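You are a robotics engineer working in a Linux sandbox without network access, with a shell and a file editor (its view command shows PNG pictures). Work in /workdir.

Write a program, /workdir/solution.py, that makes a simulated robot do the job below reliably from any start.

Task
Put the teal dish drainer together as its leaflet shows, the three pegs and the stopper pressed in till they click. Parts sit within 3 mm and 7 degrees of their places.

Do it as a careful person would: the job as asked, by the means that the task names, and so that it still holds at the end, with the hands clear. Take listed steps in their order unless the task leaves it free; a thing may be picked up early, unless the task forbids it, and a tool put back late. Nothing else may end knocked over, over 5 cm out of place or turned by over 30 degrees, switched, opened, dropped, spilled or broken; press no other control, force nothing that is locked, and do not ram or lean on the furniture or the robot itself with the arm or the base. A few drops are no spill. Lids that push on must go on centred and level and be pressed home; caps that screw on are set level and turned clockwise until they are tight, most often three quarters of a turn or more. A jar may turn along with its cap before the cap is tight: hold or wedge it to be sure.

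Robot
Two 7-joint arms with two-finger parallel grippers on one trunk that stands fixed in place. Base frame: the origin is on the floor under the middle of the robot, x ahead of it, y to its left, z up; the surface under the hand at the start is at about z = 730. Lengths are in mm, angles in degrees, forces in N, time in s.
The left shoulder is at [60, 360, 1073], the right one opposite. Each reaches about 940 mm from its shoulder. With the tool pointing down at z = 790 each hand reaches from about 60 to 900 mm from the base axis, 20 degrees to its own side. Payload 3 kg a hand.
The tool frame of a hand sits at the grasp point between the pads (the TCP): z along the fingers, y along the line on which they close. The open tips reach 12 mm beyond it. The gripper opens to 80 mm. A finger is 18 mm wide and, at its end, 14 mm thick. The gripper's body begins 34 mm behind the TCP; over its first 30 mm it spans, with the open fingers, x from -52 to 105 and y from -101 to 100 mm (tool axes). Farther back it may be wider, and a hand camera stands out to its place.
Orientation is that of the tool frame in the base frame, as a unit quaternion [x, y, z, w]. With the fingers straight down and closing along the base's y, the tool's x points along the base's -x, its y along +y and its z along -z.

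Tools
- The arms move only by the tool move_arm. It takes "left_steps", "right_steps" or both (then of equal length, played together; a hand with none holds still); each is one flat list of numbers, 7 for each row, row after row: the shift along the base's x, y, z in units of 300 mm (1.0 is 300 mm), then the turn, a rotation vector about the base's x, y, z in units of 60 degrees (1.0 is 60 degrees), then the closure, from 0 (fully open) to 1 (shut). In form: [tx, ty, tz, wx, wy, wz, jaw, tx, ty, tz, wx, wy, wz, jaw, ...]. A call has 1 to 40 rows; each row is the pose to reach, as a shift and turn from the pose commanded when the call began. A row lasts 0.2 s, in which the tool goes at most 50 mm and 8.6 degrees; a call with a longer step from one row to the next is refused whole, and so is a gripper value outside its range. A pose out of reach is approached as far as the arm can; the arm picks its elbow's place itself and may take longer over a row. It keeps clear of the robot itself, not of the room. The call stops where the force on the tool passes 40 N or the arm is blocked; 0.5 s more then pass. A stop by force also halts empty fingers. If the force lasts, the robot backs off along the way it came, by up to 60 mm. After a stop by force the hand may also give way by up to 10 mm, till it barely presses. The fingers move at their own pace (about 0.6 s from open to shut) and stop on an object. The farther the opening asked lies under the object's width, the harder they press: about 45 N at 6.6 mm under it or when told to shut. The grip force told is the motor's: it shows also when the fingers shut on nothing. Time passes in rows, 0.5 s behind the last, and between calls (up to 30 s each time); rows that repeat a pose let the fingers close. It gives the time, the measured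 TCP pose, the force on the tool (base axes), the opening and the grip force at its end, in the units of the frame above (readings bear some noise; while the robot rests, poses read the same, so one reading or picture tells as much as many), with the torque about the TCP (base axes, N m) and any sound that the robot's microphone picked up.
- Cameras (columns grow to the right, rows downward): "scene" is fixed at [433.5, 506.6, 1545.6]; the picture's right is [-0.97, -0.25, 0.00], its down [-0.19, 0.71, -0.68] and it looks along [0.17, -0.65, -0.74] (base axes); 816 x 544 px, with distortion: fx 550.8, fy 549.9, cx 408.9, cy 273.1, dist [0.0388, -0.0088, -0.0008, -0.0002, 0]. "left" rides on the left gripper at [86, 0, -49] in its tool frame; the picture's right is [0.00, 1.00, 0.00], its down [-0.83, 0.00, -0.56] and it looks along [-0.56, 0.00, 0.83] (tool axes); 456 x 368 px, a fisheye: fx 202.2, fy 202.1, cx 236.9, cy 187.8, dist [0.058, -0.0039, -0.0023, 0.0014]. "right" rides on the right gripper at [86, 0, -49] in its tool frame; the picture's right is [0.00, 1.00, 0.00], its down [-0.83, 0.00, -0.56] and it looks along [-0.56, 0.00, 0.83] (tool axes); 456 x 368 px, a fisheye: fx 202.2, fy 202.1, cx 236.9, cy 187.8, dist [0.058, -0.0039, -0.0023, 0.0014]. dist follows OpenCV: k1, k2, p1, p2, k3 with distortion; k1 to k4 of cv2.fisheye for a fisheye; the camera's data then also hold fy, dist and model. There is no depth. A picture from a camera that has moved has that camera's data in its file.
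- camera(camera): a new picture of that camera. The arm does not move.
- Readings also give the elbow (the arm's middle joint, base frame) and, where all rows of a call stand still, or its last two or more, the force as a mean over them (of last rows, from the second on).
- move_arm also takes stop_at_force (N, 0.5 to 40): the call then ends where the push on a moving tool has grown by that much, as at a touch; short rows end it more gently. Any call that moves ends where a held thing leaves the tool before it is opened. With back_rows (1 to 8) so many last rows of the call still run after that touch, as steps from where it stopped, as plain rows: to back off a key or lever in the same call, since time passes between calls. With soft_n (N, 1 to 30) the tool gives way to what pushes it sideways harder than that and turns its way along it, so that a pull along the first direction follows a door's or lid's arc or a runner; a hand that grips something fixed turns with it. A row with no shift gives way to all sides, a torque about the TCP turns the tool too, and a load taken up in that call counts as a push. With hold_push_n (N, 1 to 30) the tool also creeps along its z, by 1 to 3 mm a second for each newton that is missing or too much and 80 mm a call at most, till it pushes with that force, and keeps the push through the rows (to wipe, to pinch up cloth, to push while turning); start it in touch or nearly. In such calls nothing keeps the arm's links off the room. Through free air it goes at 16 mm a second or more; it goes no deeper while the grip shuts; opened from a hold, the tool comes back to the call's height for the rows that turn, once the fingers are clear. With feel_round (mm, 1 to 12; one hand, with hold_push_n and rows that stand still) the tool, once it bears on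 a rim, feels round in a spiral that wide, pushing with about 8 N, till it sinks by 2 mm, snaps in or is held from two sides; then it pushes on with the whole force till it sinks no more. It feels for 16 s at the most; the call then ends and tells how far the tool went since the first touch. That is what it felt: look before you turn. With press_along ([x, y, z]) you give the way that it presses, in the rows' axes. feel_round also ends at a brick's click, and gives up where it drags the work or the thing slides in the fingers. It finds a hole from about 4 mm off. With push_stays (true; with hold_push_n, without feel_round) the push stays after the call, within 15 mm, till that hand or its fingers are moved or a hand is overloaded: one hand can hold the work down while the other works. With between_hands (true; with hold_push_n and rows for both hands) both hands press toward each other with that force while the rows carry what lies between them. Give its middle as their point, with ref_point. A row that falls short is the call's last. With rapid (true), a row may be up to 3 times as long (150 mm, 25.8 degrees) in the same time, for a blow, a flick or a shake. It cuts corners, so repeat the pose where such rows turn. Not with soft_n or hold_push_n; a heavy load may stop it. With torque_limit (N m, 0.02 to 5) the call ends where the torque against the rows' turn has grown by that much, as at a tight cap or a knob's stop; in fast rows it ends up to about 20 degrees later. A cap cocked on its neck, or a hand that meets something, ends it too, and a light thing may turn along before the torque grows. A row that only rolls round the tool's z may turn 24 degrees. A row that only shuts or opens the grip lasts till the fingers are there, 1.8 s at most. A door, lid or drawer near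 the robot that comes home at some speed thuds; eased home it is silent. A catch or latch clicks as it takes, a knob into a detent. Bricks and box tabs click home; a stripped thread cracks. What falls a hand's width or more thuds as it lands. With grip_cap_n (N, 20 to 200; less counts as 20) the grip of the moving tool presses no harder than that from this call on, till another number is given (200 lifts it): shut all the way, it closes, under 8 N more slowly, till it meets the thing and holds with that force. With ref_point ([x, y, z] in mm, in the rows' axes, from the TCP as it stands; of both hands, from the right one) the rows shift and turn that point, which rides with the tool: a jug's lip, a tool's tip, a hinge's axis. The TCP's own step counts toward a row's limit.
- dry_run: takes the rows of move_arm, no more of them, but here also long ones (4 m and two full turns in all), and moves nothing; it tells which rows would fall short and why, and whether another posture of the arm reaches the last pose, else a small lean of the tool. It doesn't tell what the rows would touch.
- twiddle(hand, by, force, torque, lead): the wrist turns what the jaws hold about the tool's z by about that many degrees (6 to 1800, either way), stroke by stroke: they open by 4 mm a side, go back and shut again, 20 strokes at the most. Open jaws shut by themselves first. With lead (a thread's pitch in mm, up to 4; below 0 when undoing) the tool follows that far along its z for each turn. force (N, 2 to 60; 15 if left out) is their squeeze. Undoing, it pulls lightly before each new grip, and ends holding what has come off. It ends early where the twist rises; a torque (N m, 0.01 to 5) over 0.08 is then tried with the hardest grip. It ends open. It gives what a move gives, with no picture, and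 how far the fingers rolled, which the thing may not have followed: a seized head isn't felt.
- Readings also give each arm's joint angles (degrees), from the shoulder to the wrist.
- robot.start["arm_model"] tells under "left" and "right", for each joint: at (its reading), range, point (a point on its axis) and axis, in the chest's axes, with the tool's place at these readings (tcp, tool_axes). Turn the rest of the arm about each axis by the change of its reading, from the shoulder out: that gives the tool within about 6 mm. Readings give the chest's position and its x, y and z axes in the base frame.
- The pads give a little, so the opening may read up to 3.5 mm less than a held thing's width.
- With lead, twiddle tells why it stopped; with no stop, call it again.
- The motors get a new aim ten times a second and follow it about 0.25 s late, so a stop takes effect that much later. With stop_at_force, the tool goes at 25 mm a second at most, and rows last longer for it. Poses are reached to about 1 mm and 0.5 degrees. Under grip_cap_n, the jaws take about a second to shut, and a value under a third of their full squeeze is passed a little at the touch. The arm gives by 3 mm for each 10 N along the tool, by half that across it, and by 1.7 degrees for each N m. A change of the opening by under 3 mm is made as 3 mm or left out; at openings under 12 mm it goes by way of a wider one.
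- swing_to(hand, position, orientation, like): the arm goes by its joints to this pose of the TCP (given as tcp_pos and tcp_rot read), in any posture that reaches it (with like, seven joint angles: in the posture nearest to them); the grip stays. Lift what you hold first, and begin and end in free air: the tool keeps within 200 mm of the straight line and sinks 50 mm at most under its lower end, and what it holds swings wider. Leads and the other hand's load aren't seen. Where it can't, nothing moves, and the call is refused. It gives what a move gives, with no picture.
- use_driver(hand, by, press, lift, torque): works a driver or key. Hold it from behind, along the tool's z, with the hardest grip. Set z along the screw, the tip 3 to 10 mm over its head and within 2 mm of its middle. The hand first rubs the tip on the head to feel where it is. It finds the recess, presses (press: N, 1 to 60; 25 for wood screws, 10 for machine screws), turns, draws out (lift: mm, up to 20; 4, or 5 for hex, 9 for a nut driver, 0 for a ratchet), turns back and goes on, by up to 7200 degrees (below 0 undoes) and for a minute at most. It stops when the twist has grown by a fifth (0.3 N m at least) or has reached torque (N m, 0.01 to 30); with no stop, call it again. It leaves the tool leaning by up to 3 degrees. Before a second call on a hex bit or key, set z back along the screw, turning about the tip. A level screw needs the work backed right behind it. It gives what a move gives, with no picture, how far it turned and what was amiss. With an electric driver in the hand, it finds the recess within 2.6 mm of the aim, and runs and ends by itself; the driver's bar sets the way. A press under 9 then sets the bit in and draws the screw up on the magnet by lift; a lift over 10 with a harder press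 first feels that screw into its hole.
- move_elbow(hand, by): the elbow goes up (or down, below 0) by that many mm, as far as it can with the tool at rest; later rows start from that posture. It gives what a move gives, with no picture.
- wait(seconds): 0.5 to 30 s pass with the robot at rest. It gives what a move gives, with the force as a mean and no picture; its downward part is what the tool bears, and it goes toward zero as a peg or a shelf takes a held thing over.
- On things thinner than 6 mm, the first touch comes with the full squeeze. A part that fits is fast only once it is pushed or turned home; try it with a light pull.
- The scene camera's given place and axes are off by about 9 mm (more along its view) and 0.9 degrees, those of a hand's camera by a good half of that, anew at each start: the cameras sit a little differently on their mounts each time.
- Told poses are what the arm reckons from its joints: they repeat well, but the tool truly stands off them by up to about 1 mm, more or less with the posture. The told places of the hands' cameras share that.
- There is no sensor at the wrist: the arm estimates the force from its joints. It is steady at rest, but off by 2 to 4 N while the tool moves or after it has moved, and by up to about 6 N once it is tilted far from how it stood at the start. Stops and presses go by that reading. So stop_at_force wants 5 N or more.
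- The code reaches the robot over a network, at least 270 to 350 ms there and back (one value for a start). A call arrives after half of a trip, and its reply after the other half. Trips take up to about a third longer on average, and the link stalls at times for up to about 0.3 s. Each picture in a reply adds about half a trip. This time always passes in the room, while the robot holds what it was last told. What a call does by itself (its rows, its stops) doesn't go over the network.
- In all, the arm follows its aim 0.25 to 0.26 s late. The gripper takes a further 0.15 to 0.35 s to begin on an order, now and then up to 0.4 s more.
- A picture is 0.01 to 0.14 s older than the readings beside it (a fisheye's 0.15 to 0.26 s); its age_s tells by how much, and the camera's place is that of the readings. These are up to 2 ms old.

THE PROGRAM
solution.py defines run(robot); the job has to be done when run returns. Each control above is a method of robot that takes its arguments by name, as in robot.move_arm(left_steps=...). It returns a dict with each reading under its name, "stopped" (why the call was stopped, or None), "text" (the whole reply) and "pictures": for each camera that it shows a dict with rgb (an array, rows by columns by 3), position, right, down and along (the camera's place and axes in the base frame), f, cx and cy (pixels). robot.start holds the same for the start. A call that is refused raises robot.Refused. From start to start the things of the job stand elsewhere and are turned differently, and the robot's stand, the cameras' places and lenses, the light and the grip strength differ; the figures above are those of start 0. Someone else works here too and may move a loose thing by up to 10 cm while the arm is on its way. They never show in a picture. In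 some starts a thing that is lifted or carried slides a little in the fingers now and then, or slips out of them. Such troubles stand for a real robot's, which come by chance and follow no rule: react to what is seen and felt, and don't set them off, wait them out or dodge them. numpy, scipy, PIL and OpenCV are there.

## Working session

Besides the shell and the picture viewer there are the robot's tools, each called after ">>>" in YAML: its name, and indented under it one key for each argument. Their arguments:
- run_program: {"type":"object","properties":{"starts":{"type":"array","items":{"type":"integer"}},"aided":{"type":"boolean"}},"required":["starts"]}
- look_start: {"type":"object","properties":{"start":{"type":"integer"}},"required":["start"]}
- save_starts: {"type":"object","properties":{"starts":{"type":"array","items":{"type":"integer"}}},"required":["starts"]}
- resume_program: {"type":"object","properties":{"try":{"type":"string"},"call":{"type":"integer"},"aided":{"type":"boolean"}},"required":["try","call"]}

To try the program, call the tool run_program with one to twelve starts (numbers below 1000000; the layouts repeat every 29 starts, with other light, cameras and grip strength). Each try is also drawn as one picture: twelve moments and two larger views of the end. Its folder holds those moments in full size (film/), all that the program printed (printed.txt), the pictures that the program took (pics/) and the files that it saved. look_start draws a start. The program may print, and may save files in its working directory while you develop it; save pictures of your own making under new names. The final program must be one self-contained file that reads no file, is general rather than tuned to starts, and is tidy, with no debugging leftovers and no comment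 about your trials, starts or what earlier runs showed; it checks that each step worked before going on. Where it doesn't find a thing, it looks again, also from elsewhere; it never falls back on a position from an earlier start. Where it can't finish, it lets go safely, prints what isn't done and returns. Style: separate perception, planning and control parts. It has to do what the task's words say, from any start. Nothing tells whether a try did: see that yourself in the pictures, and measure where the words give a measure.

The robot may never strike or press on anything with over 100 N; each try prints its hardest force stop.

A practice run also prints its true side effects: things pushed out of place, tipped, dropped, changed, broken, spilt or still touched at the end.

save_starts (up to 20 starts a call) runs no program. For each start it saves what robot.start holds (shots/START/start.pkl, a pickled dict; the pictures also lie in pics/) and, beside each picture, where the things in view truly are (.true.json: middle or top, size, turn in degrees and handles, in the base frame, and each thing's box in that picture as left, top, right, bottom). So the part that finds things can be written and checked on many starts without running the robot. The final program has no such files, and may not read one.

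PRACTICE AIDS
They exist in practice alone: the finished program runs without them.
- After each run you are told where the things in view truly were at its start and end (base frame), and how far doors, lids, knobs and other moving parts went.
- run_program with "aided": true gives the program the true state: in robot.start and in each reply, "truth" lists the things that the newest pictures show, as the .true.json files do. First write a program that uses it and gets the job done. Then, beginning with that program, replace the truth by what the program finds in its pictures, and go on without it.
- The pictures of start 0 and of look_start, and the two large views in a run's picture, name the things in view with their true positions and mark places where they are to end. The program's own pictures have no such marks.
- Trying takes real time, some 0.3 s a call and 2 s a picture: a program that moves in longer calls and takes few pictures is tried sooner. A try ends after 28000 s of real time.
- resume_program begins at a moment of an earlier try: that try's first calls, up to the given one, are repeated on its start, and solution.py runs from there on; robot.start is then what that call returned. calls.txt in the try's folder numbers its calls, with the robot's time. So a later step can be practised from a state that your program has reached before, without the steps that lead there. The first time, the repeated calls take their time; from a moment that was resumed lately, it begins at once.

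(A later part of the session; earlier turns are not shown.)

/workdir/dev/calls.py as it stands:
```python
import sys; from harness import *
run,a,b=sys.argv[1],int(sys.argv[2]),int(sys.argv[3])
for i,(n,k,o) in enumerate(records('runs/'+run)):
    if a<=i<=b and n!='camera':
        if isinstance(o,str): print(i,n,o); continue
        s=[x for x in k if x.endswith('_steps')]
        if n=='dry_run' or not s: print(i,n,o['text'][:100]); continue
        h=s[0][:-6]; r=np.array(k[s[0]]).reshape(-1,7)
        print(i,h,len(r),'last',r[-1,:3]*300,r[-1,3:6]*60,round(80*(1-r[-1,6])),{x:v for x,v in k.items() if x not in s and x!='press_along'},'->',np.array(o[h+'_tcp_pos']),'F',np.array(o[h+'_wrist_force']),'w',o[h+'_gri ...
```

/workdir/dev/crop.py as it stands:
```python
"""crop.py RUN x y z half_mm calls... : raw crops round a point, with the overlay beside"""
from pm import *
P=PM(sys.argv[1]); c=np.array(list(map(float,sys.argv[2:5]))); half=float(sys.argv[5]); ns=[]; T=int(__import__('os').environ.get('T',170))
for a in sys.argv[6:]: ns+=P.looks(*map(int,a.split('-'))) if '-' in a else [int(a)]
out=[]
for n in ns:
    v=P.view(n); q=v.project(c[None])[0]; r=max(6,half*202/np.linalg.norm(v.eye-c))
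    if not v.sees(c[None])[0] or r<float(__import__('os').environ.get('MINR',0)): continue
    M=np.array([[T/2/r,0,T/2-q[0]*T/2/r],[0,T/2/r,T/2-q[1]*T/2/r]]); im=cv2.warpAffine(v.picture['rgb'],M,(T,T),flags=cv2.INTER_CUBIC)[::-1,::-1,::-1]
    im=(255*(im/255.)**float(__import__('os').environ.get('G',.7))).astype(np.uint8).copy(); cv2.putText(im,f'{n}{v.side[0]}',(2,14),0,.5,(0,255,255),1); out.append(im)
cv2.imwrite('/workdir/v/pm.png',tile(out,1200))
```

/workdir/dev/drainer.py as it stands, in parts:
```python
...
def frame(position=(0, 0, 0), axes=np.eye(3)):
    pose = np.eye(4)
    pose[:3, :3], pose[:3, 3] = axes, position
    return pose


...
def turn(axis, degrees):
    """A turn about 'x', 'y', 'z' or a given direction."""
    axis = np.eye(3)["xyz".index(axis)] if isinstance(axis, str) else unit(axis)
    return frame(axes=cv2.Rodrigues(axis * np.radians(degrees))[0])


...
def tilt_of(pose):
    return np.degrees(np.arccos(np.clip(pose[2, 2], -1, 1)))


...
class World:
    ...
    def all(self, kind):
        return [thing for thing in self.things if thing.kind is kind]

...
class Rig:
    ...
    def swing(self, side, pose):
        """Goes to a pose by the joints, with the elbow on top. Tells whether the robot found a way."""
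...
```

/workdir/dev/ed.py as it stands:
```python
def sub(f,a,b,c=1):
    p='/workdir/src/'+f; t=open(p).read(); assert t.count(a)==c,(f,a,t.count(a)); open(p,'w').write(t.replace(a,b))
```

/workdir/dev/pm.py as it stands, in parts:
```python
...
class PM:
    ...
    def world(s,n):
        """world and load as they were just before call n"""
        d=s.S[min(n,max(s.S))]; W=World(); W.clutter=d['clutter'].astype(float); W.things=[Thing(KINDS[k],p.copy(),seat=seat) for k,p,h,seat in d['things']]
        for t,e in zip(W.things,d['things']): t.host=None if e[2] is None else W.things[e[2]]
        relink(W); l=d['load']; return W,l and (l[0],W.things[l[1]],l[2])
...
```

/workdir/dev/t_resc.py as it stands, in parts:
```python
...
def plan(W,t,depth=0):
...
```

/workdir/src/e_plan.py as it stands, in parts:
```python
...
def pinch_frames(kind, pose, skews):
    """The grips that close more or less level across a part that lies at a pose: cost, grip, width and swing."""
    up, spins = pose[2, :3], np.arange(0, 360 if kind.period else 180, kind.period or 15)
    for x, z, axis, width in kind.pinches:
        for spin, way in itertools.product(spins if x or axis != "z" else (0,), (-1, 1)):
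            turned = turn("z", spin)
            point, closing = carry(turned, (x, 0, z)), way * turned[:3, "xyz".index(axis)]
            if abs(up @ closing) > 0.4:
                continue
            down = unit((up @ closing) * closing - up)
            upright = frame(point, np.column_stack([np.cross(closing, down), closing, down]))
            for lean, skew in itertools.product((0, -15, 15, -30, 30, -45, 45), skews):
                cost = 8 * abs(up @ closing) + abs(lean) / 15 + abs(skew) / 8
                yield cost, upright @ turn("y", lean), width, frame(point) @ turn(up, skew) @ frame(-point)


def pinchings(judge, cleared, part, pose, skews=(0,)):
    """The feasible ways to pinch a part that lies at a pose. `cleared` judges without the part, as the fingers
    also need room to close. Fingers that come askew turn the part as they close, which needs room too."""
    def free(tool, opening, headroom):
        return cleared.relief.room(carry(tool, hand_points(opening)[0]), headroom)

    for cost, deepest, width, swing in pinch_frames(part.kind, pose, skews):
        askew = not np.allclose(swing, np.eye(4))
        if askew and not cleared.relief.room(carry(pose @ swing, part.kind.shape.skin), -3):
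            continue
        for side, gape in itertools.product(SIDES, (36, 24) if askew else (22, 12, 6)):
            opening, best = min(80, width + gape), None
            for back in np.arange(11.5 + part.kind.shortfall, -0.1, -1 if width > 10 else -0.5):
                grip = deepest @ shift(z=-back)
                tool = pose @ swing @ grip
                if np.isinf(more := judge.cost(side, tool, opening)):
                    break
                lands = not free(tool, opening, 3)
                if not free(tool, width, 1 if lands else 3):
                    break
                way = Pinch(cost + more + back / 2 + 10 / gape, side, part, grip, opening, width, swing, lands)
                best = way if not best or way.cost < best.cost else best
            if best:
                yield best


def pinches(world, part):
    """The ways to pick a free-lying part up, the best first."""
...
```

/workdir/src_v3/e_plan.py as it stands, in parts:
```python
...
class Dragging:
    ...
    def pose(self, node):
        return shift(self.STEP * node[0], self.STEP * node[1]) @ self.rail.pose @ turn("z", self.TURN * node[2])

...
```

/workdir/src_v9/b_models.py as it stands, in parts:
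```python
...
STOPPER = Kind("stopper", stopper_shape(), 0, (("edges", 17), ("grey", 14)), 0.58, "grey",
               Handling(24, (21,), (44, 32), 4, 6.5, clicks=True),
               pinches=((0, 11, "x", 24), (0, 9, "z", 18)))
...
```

View /workdir/v/pm.png

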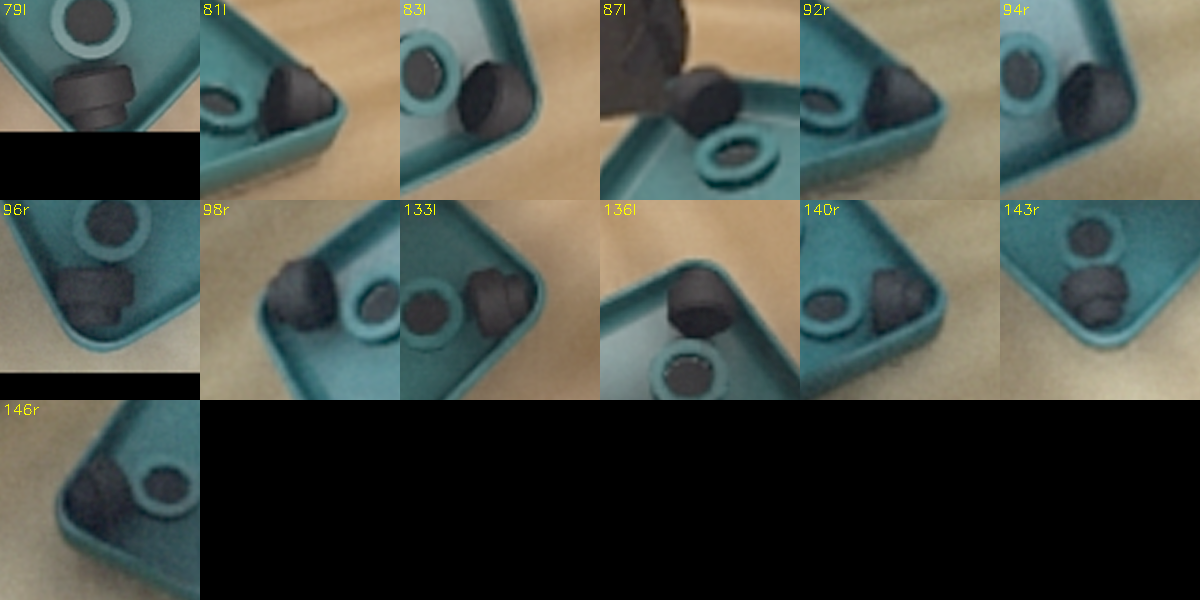

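```bash
cd /workdir && export OMP_NUM_THREADS=1 && sed -n 150,234p src/b_models.py; cat dev/t_fall.py; cat dev/pm.py | head -40
```

```text
    for corners in fingers + (rest[:1] if own_view else rest):
        shape.solid(corners, edges=False)
    return shape


@dataclass(frozen=True)
class Handling:
    """How a part is gripped across its y axis and set in."""
    width: float
    heights: tuple              # of the grasp point over its underside, the best first
    openings: tuple             # to take it with, the best first
    release: float              # by how much the fingers open to let it go
    entry: float                # how far it sinks from the first touch to its seat
    offsets: tuple = (0,)       # of the grasp point along its x axis
    clicks: bool = False


@dataclass(frozen=True, eq=False)
class Kind:
    """A kind of thing."""
    name: str
    shape: Shape
    period: float               # the turn after which it looks the same; 0 if it is round
    cues: tuple = ()            # the picture layers and heights by which it is found on the table
    sure: float = 0.5           # the support from which it counts as found
    tint: str = None            # the picture layer in which it stands out
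    handling: Handling = None
    pinches: tuple = ()         # where to take it if it has fallen over: x, z, the closing axis and the width
    shortfall: float = 0.0      # by how much the fingertips may stay short of such a place, if the sides are flat
    riders: tuple = ()          # the parts that come standing in it, with their places
    count: int = 1

    @property
    def height(self):
        return self.shape.corners[:, 2].max()

    @property
    def middle(self):
        return shift(z=self.height / 2)


STOPPER = Kind("stopper", stopper_shape(), 0, (("edges", 17), ("grey", 14)), 0.58, "grey",
               Handling(24, (21,), (44, 32), 4, 6.5, clicks=True),
               pinches=((0, 11, "x", 24), (0, 9, "z", 18)))
RAIL = Kind("rail", rail_shape(), 180, (("edges", RAIL_HEIGHT),), 0.6, count=2,
            handling=Handling(20, (15, 17.5), (38, 30, 25), 4, 11, offsets=(0, -20, 20, -40, 40, -60, 60)),
            pinches=((42, 9, "z", 18), (66, 9, "z", 18), (0, 9, "z", 18), (0, 9, "y", 20)), shortfall=5)
DIVIDER = Kind("divider", divider_shape(), 180, tint="grey",
               handling=Handling(6, (72.5,), (24, 16), 7, 15),
               pinches=((40, 4, "x", 6), (0, 49, "z", 68), (40, 27, "y", 6), (0, 27, "y", 6)))
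PEG = Kind("peg", peg_shape(), 0, tint="grey",
           handling=Handling(14, (72, 80, 88), (34, 24), 8, 14, clicks=True),
           pinches=((0, 42, "x", 14), (0, 24, "x", 14), (0, 60, "x", 14), (0, 77, "x", 14), (0, 8, "x", 14)))
POT = Kind("brush pot", pot_shape(), 0, (("edges", 60),), 0.5, "grey",
           Handling(46, (44, 52, 60), (68, 56), 6, 7),
           pinches=((0, 14, "x", 46), (0, 45, "x", 46), (0, 30, "z", 60)))
CUP = Kind("cutlery cup", cup_shape(rib_shape().solids), 90, (("edges", 84.5),), 0.5, "grey",
           Handling(58, (68, 76, 84), (80, 68), 6, 7),
           pinches=((0, 30, "x", 58), (0, 14, "x", 58), (0, 65, "x", 58)))
PARTITION = Kind("partition", partition_shape(), 180, tint="orange",
                 handling=Handling(3, (80, 90), (24, 14), 10, 76),
                 pinches=((0, 40, "x", 50), (0, 18, "x", 50), (0, 72, "x", 50), (0, 18, "y", 3)))
DIVIDER_BLOCK = Kind("divider block", block_shape(58, 95, 22), 180, (("edges", 22), ("grey", 55)), 0.55,
                     riders=tuple((DIVIDER, shift(0, y, 7)) for y in range(-80, 81, 40)))
PEG_BLOCK = Kind("peg block", block_shape(62, 18, 20), 180, (("edges", 20), ("grey", 30), ("grey", 55)), 0.55,
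                 riders=tuple((PEG, shift(x, 0, 6)) for x in (-45, 0, 45)))
SLOTTED_BLOCK = Kind("slotted block", slotted_block_shape(), 180, (("edges", 26), ("orange", 40), ("orange", 80)), 0.48,
                     riders=((PARTITION, shift(0, 0, 6)),))
BASE = Kind("base", base_shape(), 360, (("teal", 5),), 0.55)
LEAFLET = Kind("leaflet", leaflet_shape(), 360, (("edges", 2), ("grey", 2)), 0.45, "grey")
LOOSE_KINDS = (CUP, POT, DIVIDER_BLOCK, SLOTTED_BLOCK, RAIL, PEG_BLOCK, STOPPER)
BASE_OUTLINE, PLAIN_CUP, RIBS, STOPPER_RIMS = base_outline(), cup_shape(), rib_shape(), stopper_rims()

# The leaflet's steps in their order: the part, what it goes into, and its seats there.
STEPS = (
    (STOPPER, BASE, [shift(*DRAIN, 6.5)]),
    (RAIL, BASE, [shift(*at, FLOOR) for at in RAIL_PLACES]),
    (DIVIDER, BASE, [level(*np.mean(RAIL_PLACES, 0) + (x, 0), FLOOR + 3, 90) for x in RAIL_HOLES[1:-1]]),
    (PEG, BASE, [shift(*at, SOCKET_TOP - 14) for at in SOCKETS]),
    (POT, BASE, [shift(*POT_PLACE, FLOOR)]),
    (CUP, BASE, [shift(*CUP_PLACE, FLOOR)]),
    (PARTITION, CUP, [shift(0, 0, 3)]),
)


"""random fallen poses: how often is there a plan?  t_fall.py seed count [kinds]"""
from t_resc import *
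import collections
def advance(W,kind,n,rng):
    """builds in everything before the n-th part of this kind; gives that part and its seat"""
    for k,host,seat in W.open_steps():
        free=[p for p in W.all(k) if p.seat is None]; p=free[rng.integers(len(free))]
        if k is kind and (n:=n-1)<0: return p,host.pose@seat
        p.host,p.place,p.seat=host,seat,seat
def fall(W,p,seat,rng):
    k=p.kind; start=p.pose[:3,3].copy(); p.lose(); R=Relief(W)
    for _ in range(500):
        tip={'stopper':[90,90,180,0,60],'rail':[0,90],'brush pot':[90,90,0],'cutlery cup':[90,90,0]}.get(k.name,[90]); tip=rng.choice(tip)
        at=start+(seat[:3,3]-start)*rng.choice([0,1,rng.random(),rng.random()])+rng.normal(0,45,3)
        pose=level(at[0],at[1],0,rng.uniform(0,360))@resting(k.shape.at(turn('z',90*rng.integers(4)*(k is CUP))),tip)
        pts=carry(pose,k.shape.skin); h=R.grown[1][tuple(R.cells(pts).T)]; z=(h-pts[:,2]).max(); pose=raised(pose,z); pts=carry(pose,k.shape.skin)
        sup=pts[pts[:,2]-h<1.5]; c=pts.mean(0)
        if z>TABLE+30 or len(sup)<1: continue
        if z>TABLE+8 and (len(sup)<4 or cv2.pointPolygonTest(cv2.convexHull(sup[:,:2].astype(np.float32)),tuple(c[:2]),True)<3): continue
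        if TABLE+1<z<=TABLE+8 and np.ptp(h)>5 and h.min()<TABLE+1: continue
        p.place=pose; return True
def case(seed,kind):
    rng=np.random.default_rng(seed); W=load_world(f'worlds/{rng.integers(29)}.pkl')
    p,seat=advance(W,kind,rng.integers(len(W.all(kind))),rng); fall(W,p,seat,rng); return W,p
ALL=[STOPPER,RAIL,DIVIDER,PEG,POT,CUP,PARTITION]
if __name__=='__main__':
    for kind in [k for k in ALL if len(sys.argv)<4 or k.name[:3] in sys.argv[3:]]:
        C=collections.Counter(); bad=[]; t0=time.time()
        for seed in range(int(sys.argv[1]),int(sys.argv[1])+int(sys.argv[2])):
            W,p=case(seed,kind); tl=tilt_of(p.pose); t1=time.time(); how=plan(W,p); C[how]+=1; print(seed,how,round(time.time()-t1),end='; ',file=sys.stderr,flush=True)
            if 'X' in how: bad.append(f'{seed}:{how}/{tl:.0f}')
        print(kind.name,dict(C),*bad,f'{time.time()-t0:.0f}s',flush=True)
"""post-mortem: state and views at any call of a recorded run"""
from tools import *
import harness, drainer, glob
class PM:
    def __init__(s,run):
        s.run=run=glob.glob('/workdir/runs/'+run+'*')[0]; s.L=list(harness.records(run)); s.S={}; f=open(run+'/snap.pkl','rb'); c=None
        while True:
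            try: d=pickle.load(f)
            except EOFError: break
            c=d['clutter']=c if d['clutter'] is None else d['clutter']; s.S[d['n']]=d
        drainer.DEBUG=harness.Log(sys.stdout)
    def world(s,n):
        """world and load as they were just before call n"""
        d=s.S[min(n,max(s.S))]; W=World(); W.clutter=d['clutter'].astype(float); W.things=[Thing(KINDS[k],p.copy(),seat=seat) for k,p,h,seat in d['things']]
        for t,e in zip(W.things,d['things']): t.host=None if e[2] is None else W.things[e[2]]
        relink(W); l=d['load']; return W,l and (l[0],W.things[l[1]],l[2])
    def state(s,n):
        while isinstance(s.L[n][2],str) or s.L[n][0] in('dry_run','camera'): n-=1
        return s.L[n][2]
    def tool(s,n,h): return toolpose(s.state(n),h)
    def view(s,n):
        name,kw,o=s.L[n]; h=kw['camera']; p=o['pictures'][h]; st=s.state(n)
        v=View(dict(p,rgb=cv2.imdecode(p['rgb'],1)),Estimate(s.S[max(s.S)]['mounts'][h]),[(hand_shape(round(st[k+'_grip_width']),k==h),toolpose(st,k)) for k in SIDES]); v.side=h; return v
    def looks(s,a=0,b=1e9): return [i for i,r in enumerate(s.L) if r[0]=='camera' and a<=i<=b]
    def overlay(s,n,sc=4,what='load',at=None,pad=40):
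        v=s.view(n); m=n+1
        while m<len(s.L) and s.L[m][0]=='camera': m+=1
        W,l=s.world(at or m); S=[]; held=[(l[1].kind.shape,s.tool(n,l[0])@inverse(l[2]))] if l else []
        if l: S.append(Sighting(v,held[0][0],Estimate(held[0][1]),W.bodies(),hand_margin=.7))
        if what=='load' and l:
            q=(S[0].project()[0]+.5)*sc if len(S[0].points) else np.array([[200*sc,200*sc]])
        S+=[Sighting(v,t.kind.shape,Estimate(t.pose),W.bodies([t])+held) for t in W.things if not t.missing]
        im=show(v,S,sc,False)[::-1,::-1]
        if what!='all':
            if not(what=='load' and l): q=np.vstack([(v.project(carry(t.pose,t.kind.shape.corners))+.5)*sc for t in W.things if t.kind.name==what and not t.missing])
            a=np.maximum(q.min(0)-pad,0).astype(int); b=(q.max(0)+pad).astype(int); im=im[a[1]:b[1],a[0]:b[0]]
        im=im[::-1,::-1].copy() if im.size else np.zeros((20,40,3),np.uint8); cv2.putText(im,f'{n}{v.side[0]}',(2,14),0,.5,(0,255,255),1); return im
if __name__=='__main__':
    P=PM(sys.argv[1]); what,sc=sys.argv[2],float(sys.argv[3]); ns=[]
    for a in sys.argv[4:]: ns+=P.looks(*map(int,a.split('-'))) if '-' in a else [int(a)]
```

```bash
cd /workdir && export OMP_NUM_THREADS=1 && cat > /tmp/e2.py <<'EOF'
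from ed import sub
sub('e_plan.py','''    """The grips that close more or less level across a part that lies at a pose: cost, grip, width and swing."""''',
'''    """The grips that close more or less level across a part that lies at a pose: cost, grip, width, shortfall
    and swing."""''')
sub('e_plan.py','''    for x, z, axis, width in kind.pinches:
''','''    for x, z, axis, width in kind.pinches:
        shortfall = kind.shortfall if kind.period or axis == "z" else 0
''')
sub('e_plan.py','''                yield cost, upright @ turn("y", lean), width, frame(point) @ turn(up, skew) @ frame(-point)''',
'''                swing = frame(point) @ turn(up, skew) @ frame(-point)
                yield cost, upright @ turn("y", lean), width, shortfall, swing''')
sub('e_plan.py','for cost, deepest, width, swing in pinch_frames','for cost, deepest, width, shortfall, swing in pinch_frames')
sub('e_plan.py','np.arange(11.5 + part.kind.shortfall,','np.arange(11.5 + shortfall,')
sub('b_models.py','''pinches=((0, 11, "x", 24), (0, 9, "z", 18)))''','''pinches=((0, 11, "x", 24), (0, 9, "z", 18)), shortfall=5)''')
sub('b_models.py','''may stay short of such a place, if the sides are flat''','''may stay short of such a place on flat sides''')
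EOF
./py /tmp/e2.py && python3 build.py && cat dev/t_resc.py && cat > /tmp/t1.py <<'EOF'
from pm import *
from t_resc import plan
P=PM('036_start327')
for n in (149,250,343,417,518,615):
    W,l=P.world(n); p=W.all(STOPPER)[0]
    if p.missing: print(n,'missing'); continue
    ways=pinches(W,p); print(n,p.pose[:3,3],round(tilt_of(p.pose)),len(ways),[(w.side,round(w.cost,1),w.opening,w.width,w.lands,round((p.pose@w.grip)[2,3]-12-730,1)) for w in ways[:3]])
    print(plan(W,p))
EOF
./py /tmp/t1.py 2>&1 | cut -c1-300
```

```text
"""recovery plans for saved worlds with a stray part (mirrors Assembly.fetch)"""
from tools import *
import drainer
def plan(W,t,depth=0):
    k,host,seat=[s for s in W.open_steps() if s[0] is t.kind][0]
    def way(side,a,b,op,load=None):
        pts=carry(inverse(load),k.shape.skin) if load is not None else None
        return route(side,a,b,Relief(W,[t] if load is not None else ()),op,arm_spheres(other(side),rest_pose(other(side))),pts)
    for tr in itertools.islice(transfers(W,[t],host,seat),10):
        a,b=t.pose@tr.grip,host.pose@tr.goal@tr.grip
        if way(tr.side,rest_pose(tr.side),a,tr.opening) and way(tr.side,a,b,k.handling.width,tr.grip): return 'T'
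    ways=pinches(W,t); ok=lambda p:way(p.side,rest_pose(p.side),t.pose@p.swing@p.grip,p.opening); sk=lambda p:'' if np.allclose(p.swing,np.eye(4)) else 's'
    for p in itertools.islice(rescues(W,ways,host,seat),40):
        tr=p.transfer
        if ok(p.pinch) and route(tr.side,rest_pose(tr.side),p.meeting@tr.grip@shift(z=-2*APPROACH),Relief(W),tr.opening,arm_spheres(p.pinch.side,p.meeting@p.pinch.grip)): return 'R'+sk(p.pinch)
    if depth>2: return 'X'
    p=next(filter(ok,ways[:15]),None)
    if p:
        st=t.pose@p.swing; t.lose(); S=list(itertools.islice(free_spots(W,p.side,t,p.grip,st),40))
        q=next((q for q in S if can_be_brought(W,Thing(k,q),host,seat)),None)
        if q is None: return 'M'+sk(p)+f'X{len(S)}'
        t.place=q; return 'M'+sk(p)+plan(W,t,depth+1)
    for d in drags(W,[t])[:10]:
        if way(d.side,rest_pose(d.side),t.pose@d.footing@d.touch,d.opening):
            t.place=d.goal@inverse(d.footing); return 'D'+plan(W,t,depth+1)
    return 'X'
if __name__=='__main__':
    for f in sys.argv[1:]:
        W=load_world(f); t=[t for t in W.things if t.stray][0]; t0=time.time()
        print(f[-11:-4],t.kind.name,round(tilt_of(t.pose)),plan(W,t),f'{time.time()-t0:.0f}s',flush=True)
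149 [ 543.4 -191.   749.5] 90 9 [('left', np.float64(9.3), 30, 18, True, np.float64(21.0)), ('right', np.float64(9.3), 30, 18, True, np.float64(21.0)), ('left', np.float64(9.5), 40, 18, False, np.float64(23.0))]
MR
250 [ 543.4 -191.1  749.5] 90 7 [('left', np.float64(9.3), 30, 18, True, np.float64(21.0)), ('right', np.float64(9.3), 30, 18, True, np.float64(21.0)), ('left', np.float64(9.5), 40, 18, False, np.float64(23.0))]
MR
343 [ 543.6 -191.1  749.5] 90 6 [('left', np.float64(9.3), 30, 18, True, np.float64(21.0)), ('right', np.float64(9.3), 30, 18, True, np.float64(21.0)), ('left', np.float64(9.5), 40, 18, False, np.float64(23.0))]
MR
417 [ 543.3 -191.1  749.5] 90 13 [('left', np.float64(9.3), 30, 18, True, np.float64(21.0)), ('right', np.float64(9.3), 30, 18, True, np.float64(21.0)), ('left', np.float64(9.5), 40, 18, False, np.float64(23.0))]
MR
518 [ 543.3 -191.   749.5] 90 9 [('left', np.float64(9.3), 30, 18, True, np.float64(21.0)), ('right', np.float64(9.3), 30, 18, True, np.float64(21.0)), ('left', np.float64(9.5), 40, 18, False, np.float64(23.0))]
MR
615 [ 543.5 -191.   749.5] 90 9 [('left', np.float64(9.3), 30, 18, True, np.float64(21.0)), ('right', np.float64(9.3), 30, 18, True, np.float64(21.0)), ('left', np.float64(9.5), 40, 18, False, np.float64(23.0))]
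MR
```

```bash
cd /workdir && echo "{327:{'steps':[0]}}" > dev/drops.txt && sed -n 55,60p runs/036_start327/calls.txt | cut -c1-150
```

```text
55 141.6 s move_arm
56 143.1 s move_arm
57 144.9 s wait
58 148.2 s move_arm
59 150.8 s move_arm
60 151.1 s camera
```

>>> resume_program:
  try: "036_start327"
  call: 57
  aided: true

```text
start 327: the program ran to its end; ended at 2149 s after 760 calls; force stops 0; side effects: none; picture: runs/037_start327/film.png
truly, at the start (base frame, mm): drainer base middle [638.0, -51.0, 740.0], turned -89.0 degrees; bamboo rail middle [785.0, -19.0, 739.0], turned -89.0 degrees; bamboo rail middle [831.0, -4.0, 739.0], turned -84.0 degrees; plate divider middle [502.0, 197.0, 778.0], turned -85.0 degrees; plate divider middle [542.0, 200.0, 778.0], turned -85.0 degrees; plate divider middle [582.0, 203.0, 778.0], turned -85.0 degrees; plate divider middle [622.0, 207.0, 778.0], turned -85.0 degrees; plate divider middle [662.0, 210.0, 778.0], turned -85.0 degrees; cutlery cup middle [421.0, -149.0, 772.0], turned 33.0 degrees; cup partition middle [773.0, -376.0, 786.0], turned -52.0 degrees; brush pot middle [524.0, -298.0, 760.0], turned 172.0 degrees; glass peg middle [814.0, -171.0, 783.0], turned -99.0 degrees; glass peg middle [808.0, -215.0, 783.0], turned -99.0 degrees; glass peg middle [801.0, -260.0, 783.0], turned -99.0 degrees; drain stopper middle [551.0, -368.0, 739.0], turned 50.0 degrees; divider block middle [582.0, 203.0, 741.0], turned -85.0 degrees
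truly, at the end (base frame, mm): drainer base middle [638.0, -50.0, 740.0], turned -89.0 degrees; bamboo rail middle [785.0, -19.0, 739.0], turned -89.0 degrees; bamboo rail middle [831.0, -4.0, 739.0], turned -84.0 degrees; plate divider middle [502.0, 197.0, 778.0], turned -85.0 degrees; plate divider middle [542.0, 200.0, 778.0], turned -85.0 degrees; plate divider middle [582.0, 203.0, 778.0], turned -85.0 degrees; plate divider middle [622.0, 207.0, 778.0], turned -85.0 degrees; plate divider middle [662.0, 210.0, 778.0], turned -85.0 degrees; cutlery cup middle [421.0, -149.0, 772.0], turned 33.0 degrees; cup partition middle [773.0, -376.0, 786.0], turned -52.0 degrees; brush pot middle [524.0, -298.0, 760.0], turned 172.0 degrees; glass peg middle [814.0, -171.0, 783.0], turned -99.0 degrees; glass peg middle [808.0, -215.0, 783.0], turned -99.0 degrees; glass peg middle [801.0, -260.0, 783.0], turned -99.0 degrees; drain stopper middle [565.0, -163.0, 746.0], turned 160.0 degrees; valve cover middle [570.0, -555.0, 749.0], turned -90.0 degrees
139 507s Looking again, as the fingers did not close on the stopper.
203 683s Looking again, as the fingers did not close on the stopper.
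256 828s Looking again, as the fingers did not close on the stopper.
307 970s Looking again, as the fingers did not close on the stopper.
359 1114s Looking again, as the fingers did not close on the stopper.
434 1307s Looking again, as the stopper does not seem to sit in its place.
541 1590s Looking again, as the fingers did not close on the stopper.
760 2148s The drainer is together.
```

```bash
cd /workdir && export OMP_NUM_THREADS=1 && echo "{}" > dev/drops.txt; grep -E "plan|NOTE|PRINT|touch|heard|STOP|track stop|placed.* sto" runs/037_start327/dbg.txt | cut -c1-170; for r in "128 140" "192 204" "400 434" "500 541"; do ./py dev/calls.py 037_start327 $r | grep -v dry_run | awk '/ 0 \{|stop_at/' | cut -c1-190; echo; done
```

```text
  98   376s NOTE find stopper [0.59] [ 543.3 -191.4  750.9] [-54.7  80.4  37.7]
  99   376s plan ('RELOCATE', 'left', (8.9)) [-11.4  -1.8   9. ] [-64.7 -76.   76. ]
 103   419s track stopper 0.45 [1.6 0.  0. ] [0.  0.  3.6]
 122   462s plan ('RESCUE', 'right', (7.6), 46) [-5.9 -1.6  8.8] [  14.4 -109.1   10.1]
 125   474s track stopper 0.65 [ 1.1 -0.1  0. ] [-0.  -0.  -2.2]
 135   496s NOTE meet ([(0.61), (0.57), (0.55), (0.54), (0.53)], (0.51)) [3.7 2.1 4.3] [  8.9 -10.1   1.4]
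 139   507s PRINT Looking again, as the fingers did not close on the stopper.
 196   636s plan ('stopper', 'left', (3.0)) [ 0.  0. 21.] [ 0. -0. 30.]
 199   674s track stopper 0.46 [1.2 0.  0. ] [0. 0. 0.]
 203   683s PRINT Looking again, as the fingers did not close on the stopper.
 248   778s plan ('stopper', 'left', (3.0)) [ 0.  0. 21.] [  -0.   -0. -150.]
 252   819s track stopper 0.48 [-0.1 -0.1  0. ] [0. 0. 0.]
 256   828s PRINT Looking again, as the fingers did not close on the stopper.
 300   923s plan ('stopper', 'left', (3.0)) [ 0.  0. 21.] [ 0. -0. 30.]
 303   961s track stopper 0.46 [-0.1  0.7  0. ] [0. 0. 0.]
 307   970s PRINT Looking again, as the fingers did not close on the stopper.
 351  1064s plan ('stopper', 'left', (3.0)) [ 0.  0. 21.] [  -0.   -0. -135.]
 355  1105s track stopper 0.45 [ 0.1 -0.3  0. ] [0. 0. 0.]
 359  1114s PRINT Looking again, as the fingers did not close on the stopper.
 404  1212s plan ('stopper', 'left', (3.0)) [ 0.  0. 21.] [ 0. -0. 75.]
 407  1250s track stopper 0.48 [0.4 0.7 0. ] [0. 0. 0.]
 420  1278s touch ((6.3), array([ 0.6, -0.6])) 
 426  1286s touch ((4.3), array([ 0.1, -0.9])) 
 427  1288s touch ('p', (2.8)) 
 434  1307s placed 0.41 sto [-0.2 -1.1 -0. ] [0.3 0.3 0. ]
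 434  1307s PRINT Looking again, as the stopper does not seem to sit in its place.
 532  1539s NOTE find stopper [0.59, 0.6, 0.48] [ 568.  -166.3  739.3] [  6.5 -26.6 -89.4]
 533  1539s plan ('stopper', 'right', (3.8)) [ 0.   0.  22.4] [ -7.9  -7.9 -89.8]
 537  1581s track stopper 0.46 [0.6 1.6 0. ] [ 0.  -0.   1.7]
 541  1590s PRINT Looking again, as the fingers did not close on the stopper.
 642  1833s NOTE find stopper [0.62, 0.67, 0.73] [ 564.2 -175.1  749.5] [-88.7 -19.2 -22.8]
 643  1833s plan ('RELOCATE', 'left', (6.8)) [ 2.5 -4.9  9. ] [ -26.7  112.4 -112.4]
 647  1875s track stopper 0.63 [-1.8 -0.4  0. ] [-0.   0.   2.2]
 665  1920s plan ('RESCUE', 'right', (6.0), 46) [ 2.7 -4.6  9.6] [104.3 -60.2  80. ]
 669  1934s track stopper 0.79 [ 1.6 -0.7  0. ] [-0.  -0.  -2.2]
 679  1955s NOTE meet ([(0.76), (0.73), (0.63), (0.56), (0.6)], (0.67)) [1.  2.5 2.5] [ 8.6 -4.8 -0.7]
 698  2004s touch ((2.8), array([ 1.3, -0.2])) 
 699  2006s touch ('p', (1.0)) 
 706  2025s placed 0.69 sto [0.6 0.2 1.3] [0.1 0.3 0. ]
 714  2045s heard snap
 714  2045s NOTE thumb 1.3 True  [0. 0. 0.] [0. 0. 0.]
 760  2148s placed 0.79 sto [-0.1  0.1  0.2] [0.2 0.5 0. ]
 760  2148s PRINT The drainer is together.
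128 right 8 last [-0.1 -0.2 -7.3] [-0.   0.3  0. ] 46 {'stop_at_force': 5} -> [451.4  14.4 746.9] F [ 2.2 -0.1  0.6] w 46.0  stopped in row 8 (right hand): the force on the tool changed
129 right 5 last [0. 0. 0.] [0. 0. 0.] 0 {} -> [451.5  14.4 747. ] F [ 2.6  0.1 -0.2] w 21.6  
130 right 5 last [ 0.  0. 26.] [0. 0. 0.] 0 {} -> [451.5  14.4 772.9] F [ 2.8  0.8 -1.3] w 21.6  
131 right 16 last [ 68.5 -10.7 237.2] [ 37.6 -16.   26.6] 0 {} -> [ 520.1    4.2 1009.5] F [ 3.5  0.4 -1.5] w 21.6  
132 right 2 last [-0.1 -0.5  0.6] [-0.1  0.1  0. ] 0 {} -> [ 520.2    4.2 1010.7] F [ 3.3  0.4 -1.7] w 21.6  
137 left 16 last [ -8.1 -47.2 -51.2] [ 0.  -0.2 -0.3] 44 {'stop_at_force': 7.0} -> [ 520.5   19.3 1016.8] F [ 0.9  0.8 -1.4] w 44.2  
138 left 5 last [0. 0. 0.] [0. 0. 0.] 0 {} -> [ 520.4   19.1 1017. ] F [ 0.7  0.  -0.3] w 20.7  

198 left 13 last [  0.    0.2 -59.7] [-0.1 -0.3 -0.2] 44 {'stop_at_force': 7.0} -> [445.8   7.6 798.3] F [ 0.9 -0.1  1.9] w 43.8  
200 left 7 last [  1.1  -1.3 -28.3] [-0.   0.4 -0.2] 44 {'stop_at_force': 7.0} -> [447.5   6.1 770.1] F [-0.3 -0.1  1.2] w 43.8  
201 left 5 last [ -0.6   0.2 -19.1] [-0.1 -0.4  0.3] 44 {'stop_at_force': 7.0} -> [446.5   6.6 751.2] F [0.4 0.5 3.4] w 43.8  
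202 left 5 last [0. 0. 0.] [0. 0. 0.] 0 {} -> [446.5   6.7 751.1] F [0.6 0.5 3.1] w 16.5  

406 left 14 last [  0.7  -0.6 -60.2] [-0.3  0.2  0.1] 44 {'stop_at_force': 7.0} -> [447.7  17.3 797.8] F [1.  2.5 2.2] w 44.0  
408 left 7 last [ -0.3  -0.  -27.8] [ 0.1 -0.2  0.1] 44 {'stop_at_force': 7.0} -> [446.9  16.6 770.1] F [ 0.5  0.4 -0.8] w 44.0  
409 left 5 last [  0.5   0.7 -19.1] [ 0.1 -0.2  0.1] 44 {'stop_at_force': 7.0} -> [447.7  17.4 750.8] F [-0.2  0.6  1.5] w 44.0  
410 left 5 last [0. 0. 0.] [0. 0. 0.] 0 {} -> [447.6  17.4 751.1] F [-0.1  0.8  1.9] w 21.3  
411 left 5 last [ 0.  0. 26.] [0. 0. 0.] 0 {} -> [447.1  17.6 777. ] F [-0.4  1.7 -1.3] w 21.3  
412 left 14 last [ 118.1 -180.6  103.8] [ 0.  -0.  -2.6] 0 {} -> [ 565.5 -162.8  880.6] F [ 0.3  2.1 -0.1] w 21.3  
413 left 22 last [  -0.3   -0.2 -104.8] [0.2 0.  0.2] 0 {'stop_at_force': 7.0} -> [ 564.9 -163.   775.9] F [-0.3  0.5  1.7] w 21.3  
418 left 3 last [ 0.9  0.  -6.9] [-0.   0.1 -0.3] 0 {'stop_at_force': 7} -> [ 566.4 -163.5  769. ] F [-0.2  1.7  0.9] w 22.2  
419 left 3 last [-0.4  0.7 -4.3] [-0.   0.1  0.3] 0 {'stop_at_force': 7} -> [ 565.7 -162.8  764.9] F [0.2 1.3 0.7] w 22.4  
420 left 8 last [  0.3   0.  -11.2] [-0.   0.1 -0.3] 0 {'stop_at_force': 6} -> [ 566.6 -163.4  762. ] F [-0.4  0.9  1.6] w 22.4  stopped in row 5 (left hand): the force on the tool changed 
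421 left 3 last [ 0.   0.  12.2] [0. 0. 0.] 0 {} -> [ 565.8 -162.4  773.6] F [ 0.6  1.5 -1.1] w 22.4  
424 left 2 last [-0.2 -0.8 -2.9] [-0.3 -0.4  0.2] 0 {'stop_at_force': 7} -> [ 565.9 -163.   771.2] F [-0.6  2.5  0.3] w 22.4  
425 left 3 last [-0.3 -0.2 -5. ] [0.1 0.  0.2] 0 {'stop_at_force': 7} -> [ 565.6 -163.6  766.1] F [0.4 0.8 1. ] w 22.4  
426 left 8 last [ -0.    0.4 -10.9] [ 0.1  0.  -0.4] 0 {'stop_at_force': 6} -> [ 565.7 -164.1  761.5] F [ 1.9 -0.4  2.5] w 22.4  stopped in row 7 (left hand): the force on the tool changed 
427 left 8 last [0. 0. 0.] [0. 0. 0.] 0 {'hold_push_n': 10} -> [ 565.9 -165.   760. ] F [ 0.6 -1.9 10.4] w 22.4  
428 left 8 last [0. 0. 0.] [0. 0. 0.] 0 {'hold_push_n': 20} -> [ 566.1 -165.5  759.8] F [-2.6  2.2 19.8] w 22.4  
429 left 8 last [0. 0. 0.] [0. 0. 0.] 0 {'hold_push_n': 2} -> [ 565.4 -163.3  761. ] F [ 0.8 -1.   1.3] w 22.4  

536 right 13 last [  0.6  -0.1 -59.6] [-0.1 -0.1  0.2] 44 {'stop_at_force': 7.0} -> [ 561.  -161.2  810.2] F [ 2.9  0.4 -0.6] w 44.0  
538 right 7 last [  0.4  -1.1 -27.9] [-0.  -0.1  1.6] 44 {'stop_at_force': 7.0} -> [ 561.1 -162.4  782.9] F [ 1.4  1.8 -1.6] w 44.0  
539 right 6 last [  0.3   0.1 -23.2] [-0.  -0.   0.1] 44 {'stop_at_force': 7.0} -> [ 561.5 -162.6  759.4] F [ 2.1  1.  -1.5] w 44.0  
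540 right 5 last [0. 0. 0.] [0. 0. 0.] 0 {} -> [ 561.4 -162.3  759.3] F [ 2.   1.3 -1.7] w 17.2  
```

```bash
cd /workdir && export OMP_NUM_THREADS=1 && T=150 MINR=24 ./py dev/crop.py 037_start327 447 10 740 30 125 199 252 303 355 407 && cp v/pm.png v/a.png && T=150 MINR=20 ./py dev/crop.py 037_start327 520 4 1010 40 134 135 136 && cp v/pm.png v/b.png &&  T=150 MINR=22 ./py dev/crop.py 037_start327 565 -164 748 30 415-432 500-537 && python3 - <<'EOF'
import cv2,numpy as np
L=[cv2.imread(f'/workdir/v/{n}.png') for n in('a','b','pm')]
W=max(i.shape[1] for i in L); cv2.imwrite('/workdir/v/pm.png',np.vstack([np.pad(i,((0,4),(0,W-i.shape[1]),(0,0))) for i in L]))
EOF
sed -n '/^ 139 /,/^ 203 /p' runs/037_start327/dbg.txt | grep -E "sto|PRINT" | cut -c1-170; ./py dev/calls.py 037_start327 139 150 | cut -c1-170
```

```text
 139   507s PRINT Looking again, as the fingers did not close on the stopper.
 195   636s stopper [0.61, 0.36, 0.32, 0.36, 0.32, 0.64] [446.2   7.3 730. ] [ -0.    0.  -56.6]
 196   636s plan ('stopper', 'left', (3.0)) [ 0.  0. 21.] [ 0. -0. 30.]
 199   674s track stopper 0.46 [1.2 0.  0. ] [0. 0. 0.]
 203   683s PRINT Looking again, as the fingers did not close on the stopper.
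139 left 5 last [0. 0. 0.] [0. 0. 0.] 44 {} -> [ 520.5   19.1 1017. ] F [ 1.   1.6 -1.1] w 43.8  
140 left 13 last [-70.5 410.9  33. ] [42.3 -6.   1.9] 44 {} -> [ 449.3  429.7 1049.6] F [-0.3  0.1 -0.5] w 43.8  
141 right 22 last [ -69.6 -433.9   39.6] [-42.8  43.  -82.4] 0 {} -> [ 450.6 -430.3 1050.5] F [2.  0.8 0.4] w 21.6  
142 right 1 last [-0.6  0.3 -0.5] [ 0.1 -0.5  0. ] 0 {} -> [ 449.4 -429.7 1049. ] F [ 1.8  0.6 -0.3] w 21.6  
143 swing_to time_s: 519.4
left_tcp_pos: [449.7, 429.7, 1049.4]
left_tcp_rot: [-0.001, 1.0, -0.002, 0.002]
left_w
144 dry_run every row is in reach
145 right 19 last [  -0.3  443.5 -179.6] [ 6.9  0.3 65.9] 0 {} -> [449.4  13.8 870.1] F [ 0.5  1.6 -1.3] w 21.6  
146 right 22 last [   0.4   -0.5 -109. ] [ 0.1 -0.3  0.1] 0 {'stop_at_force': 7.0} -> [449.8  13.5 760.9] F [ 2.3  0.9 -1.2] w 21.6  
147 right 2 last [-0.  -0.2 -4.8] [-0.2  0.1  0.2] 0 {'stop_at_force': 7.0} -> [450.1  12.8 755.7] F [ 2.2  2.2 -0.3] w 21.6  
148 right 7 last [-0.3  0.5 -8.6] [ 0.3  0.  -0.3] 0 {'stop_at_force': 6} -> [449.7  13.6 748.6] F [1.8 1.8 0.2] w 21.6  stopped in row 7 (right hand): the force on the t
149 right 8 last [0. 0. 0.] [0. 0. 0.] 0 {'hold_push_n': 2} -> [449.7  13.6 748.6] F [1.7 1.8 0. ] w 21.6  
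150 right 5 last [0. 0. 0.] [0. 0. 0.] 28 {} -> [449.7  13.6 747.4] F [1.6 1.9 0.1] w 27.5  Traceback (most recent call last):
  File "/workdir/dev/crop.py", line 7, in <module>
    v=P.view(n); q=v.project(c[None])[0]; r=max(6,half*202/np.linalg.norm(v.eye-c))
  File "/workdir/dev/pm.py", line 22, in view
    name,kw,o=s.L[n]; h=kw['camera']; p=o['pictures'][h]; st=s.state(n)
                        ~~^^^^^^^^^^
KeyError: 'camera'
```

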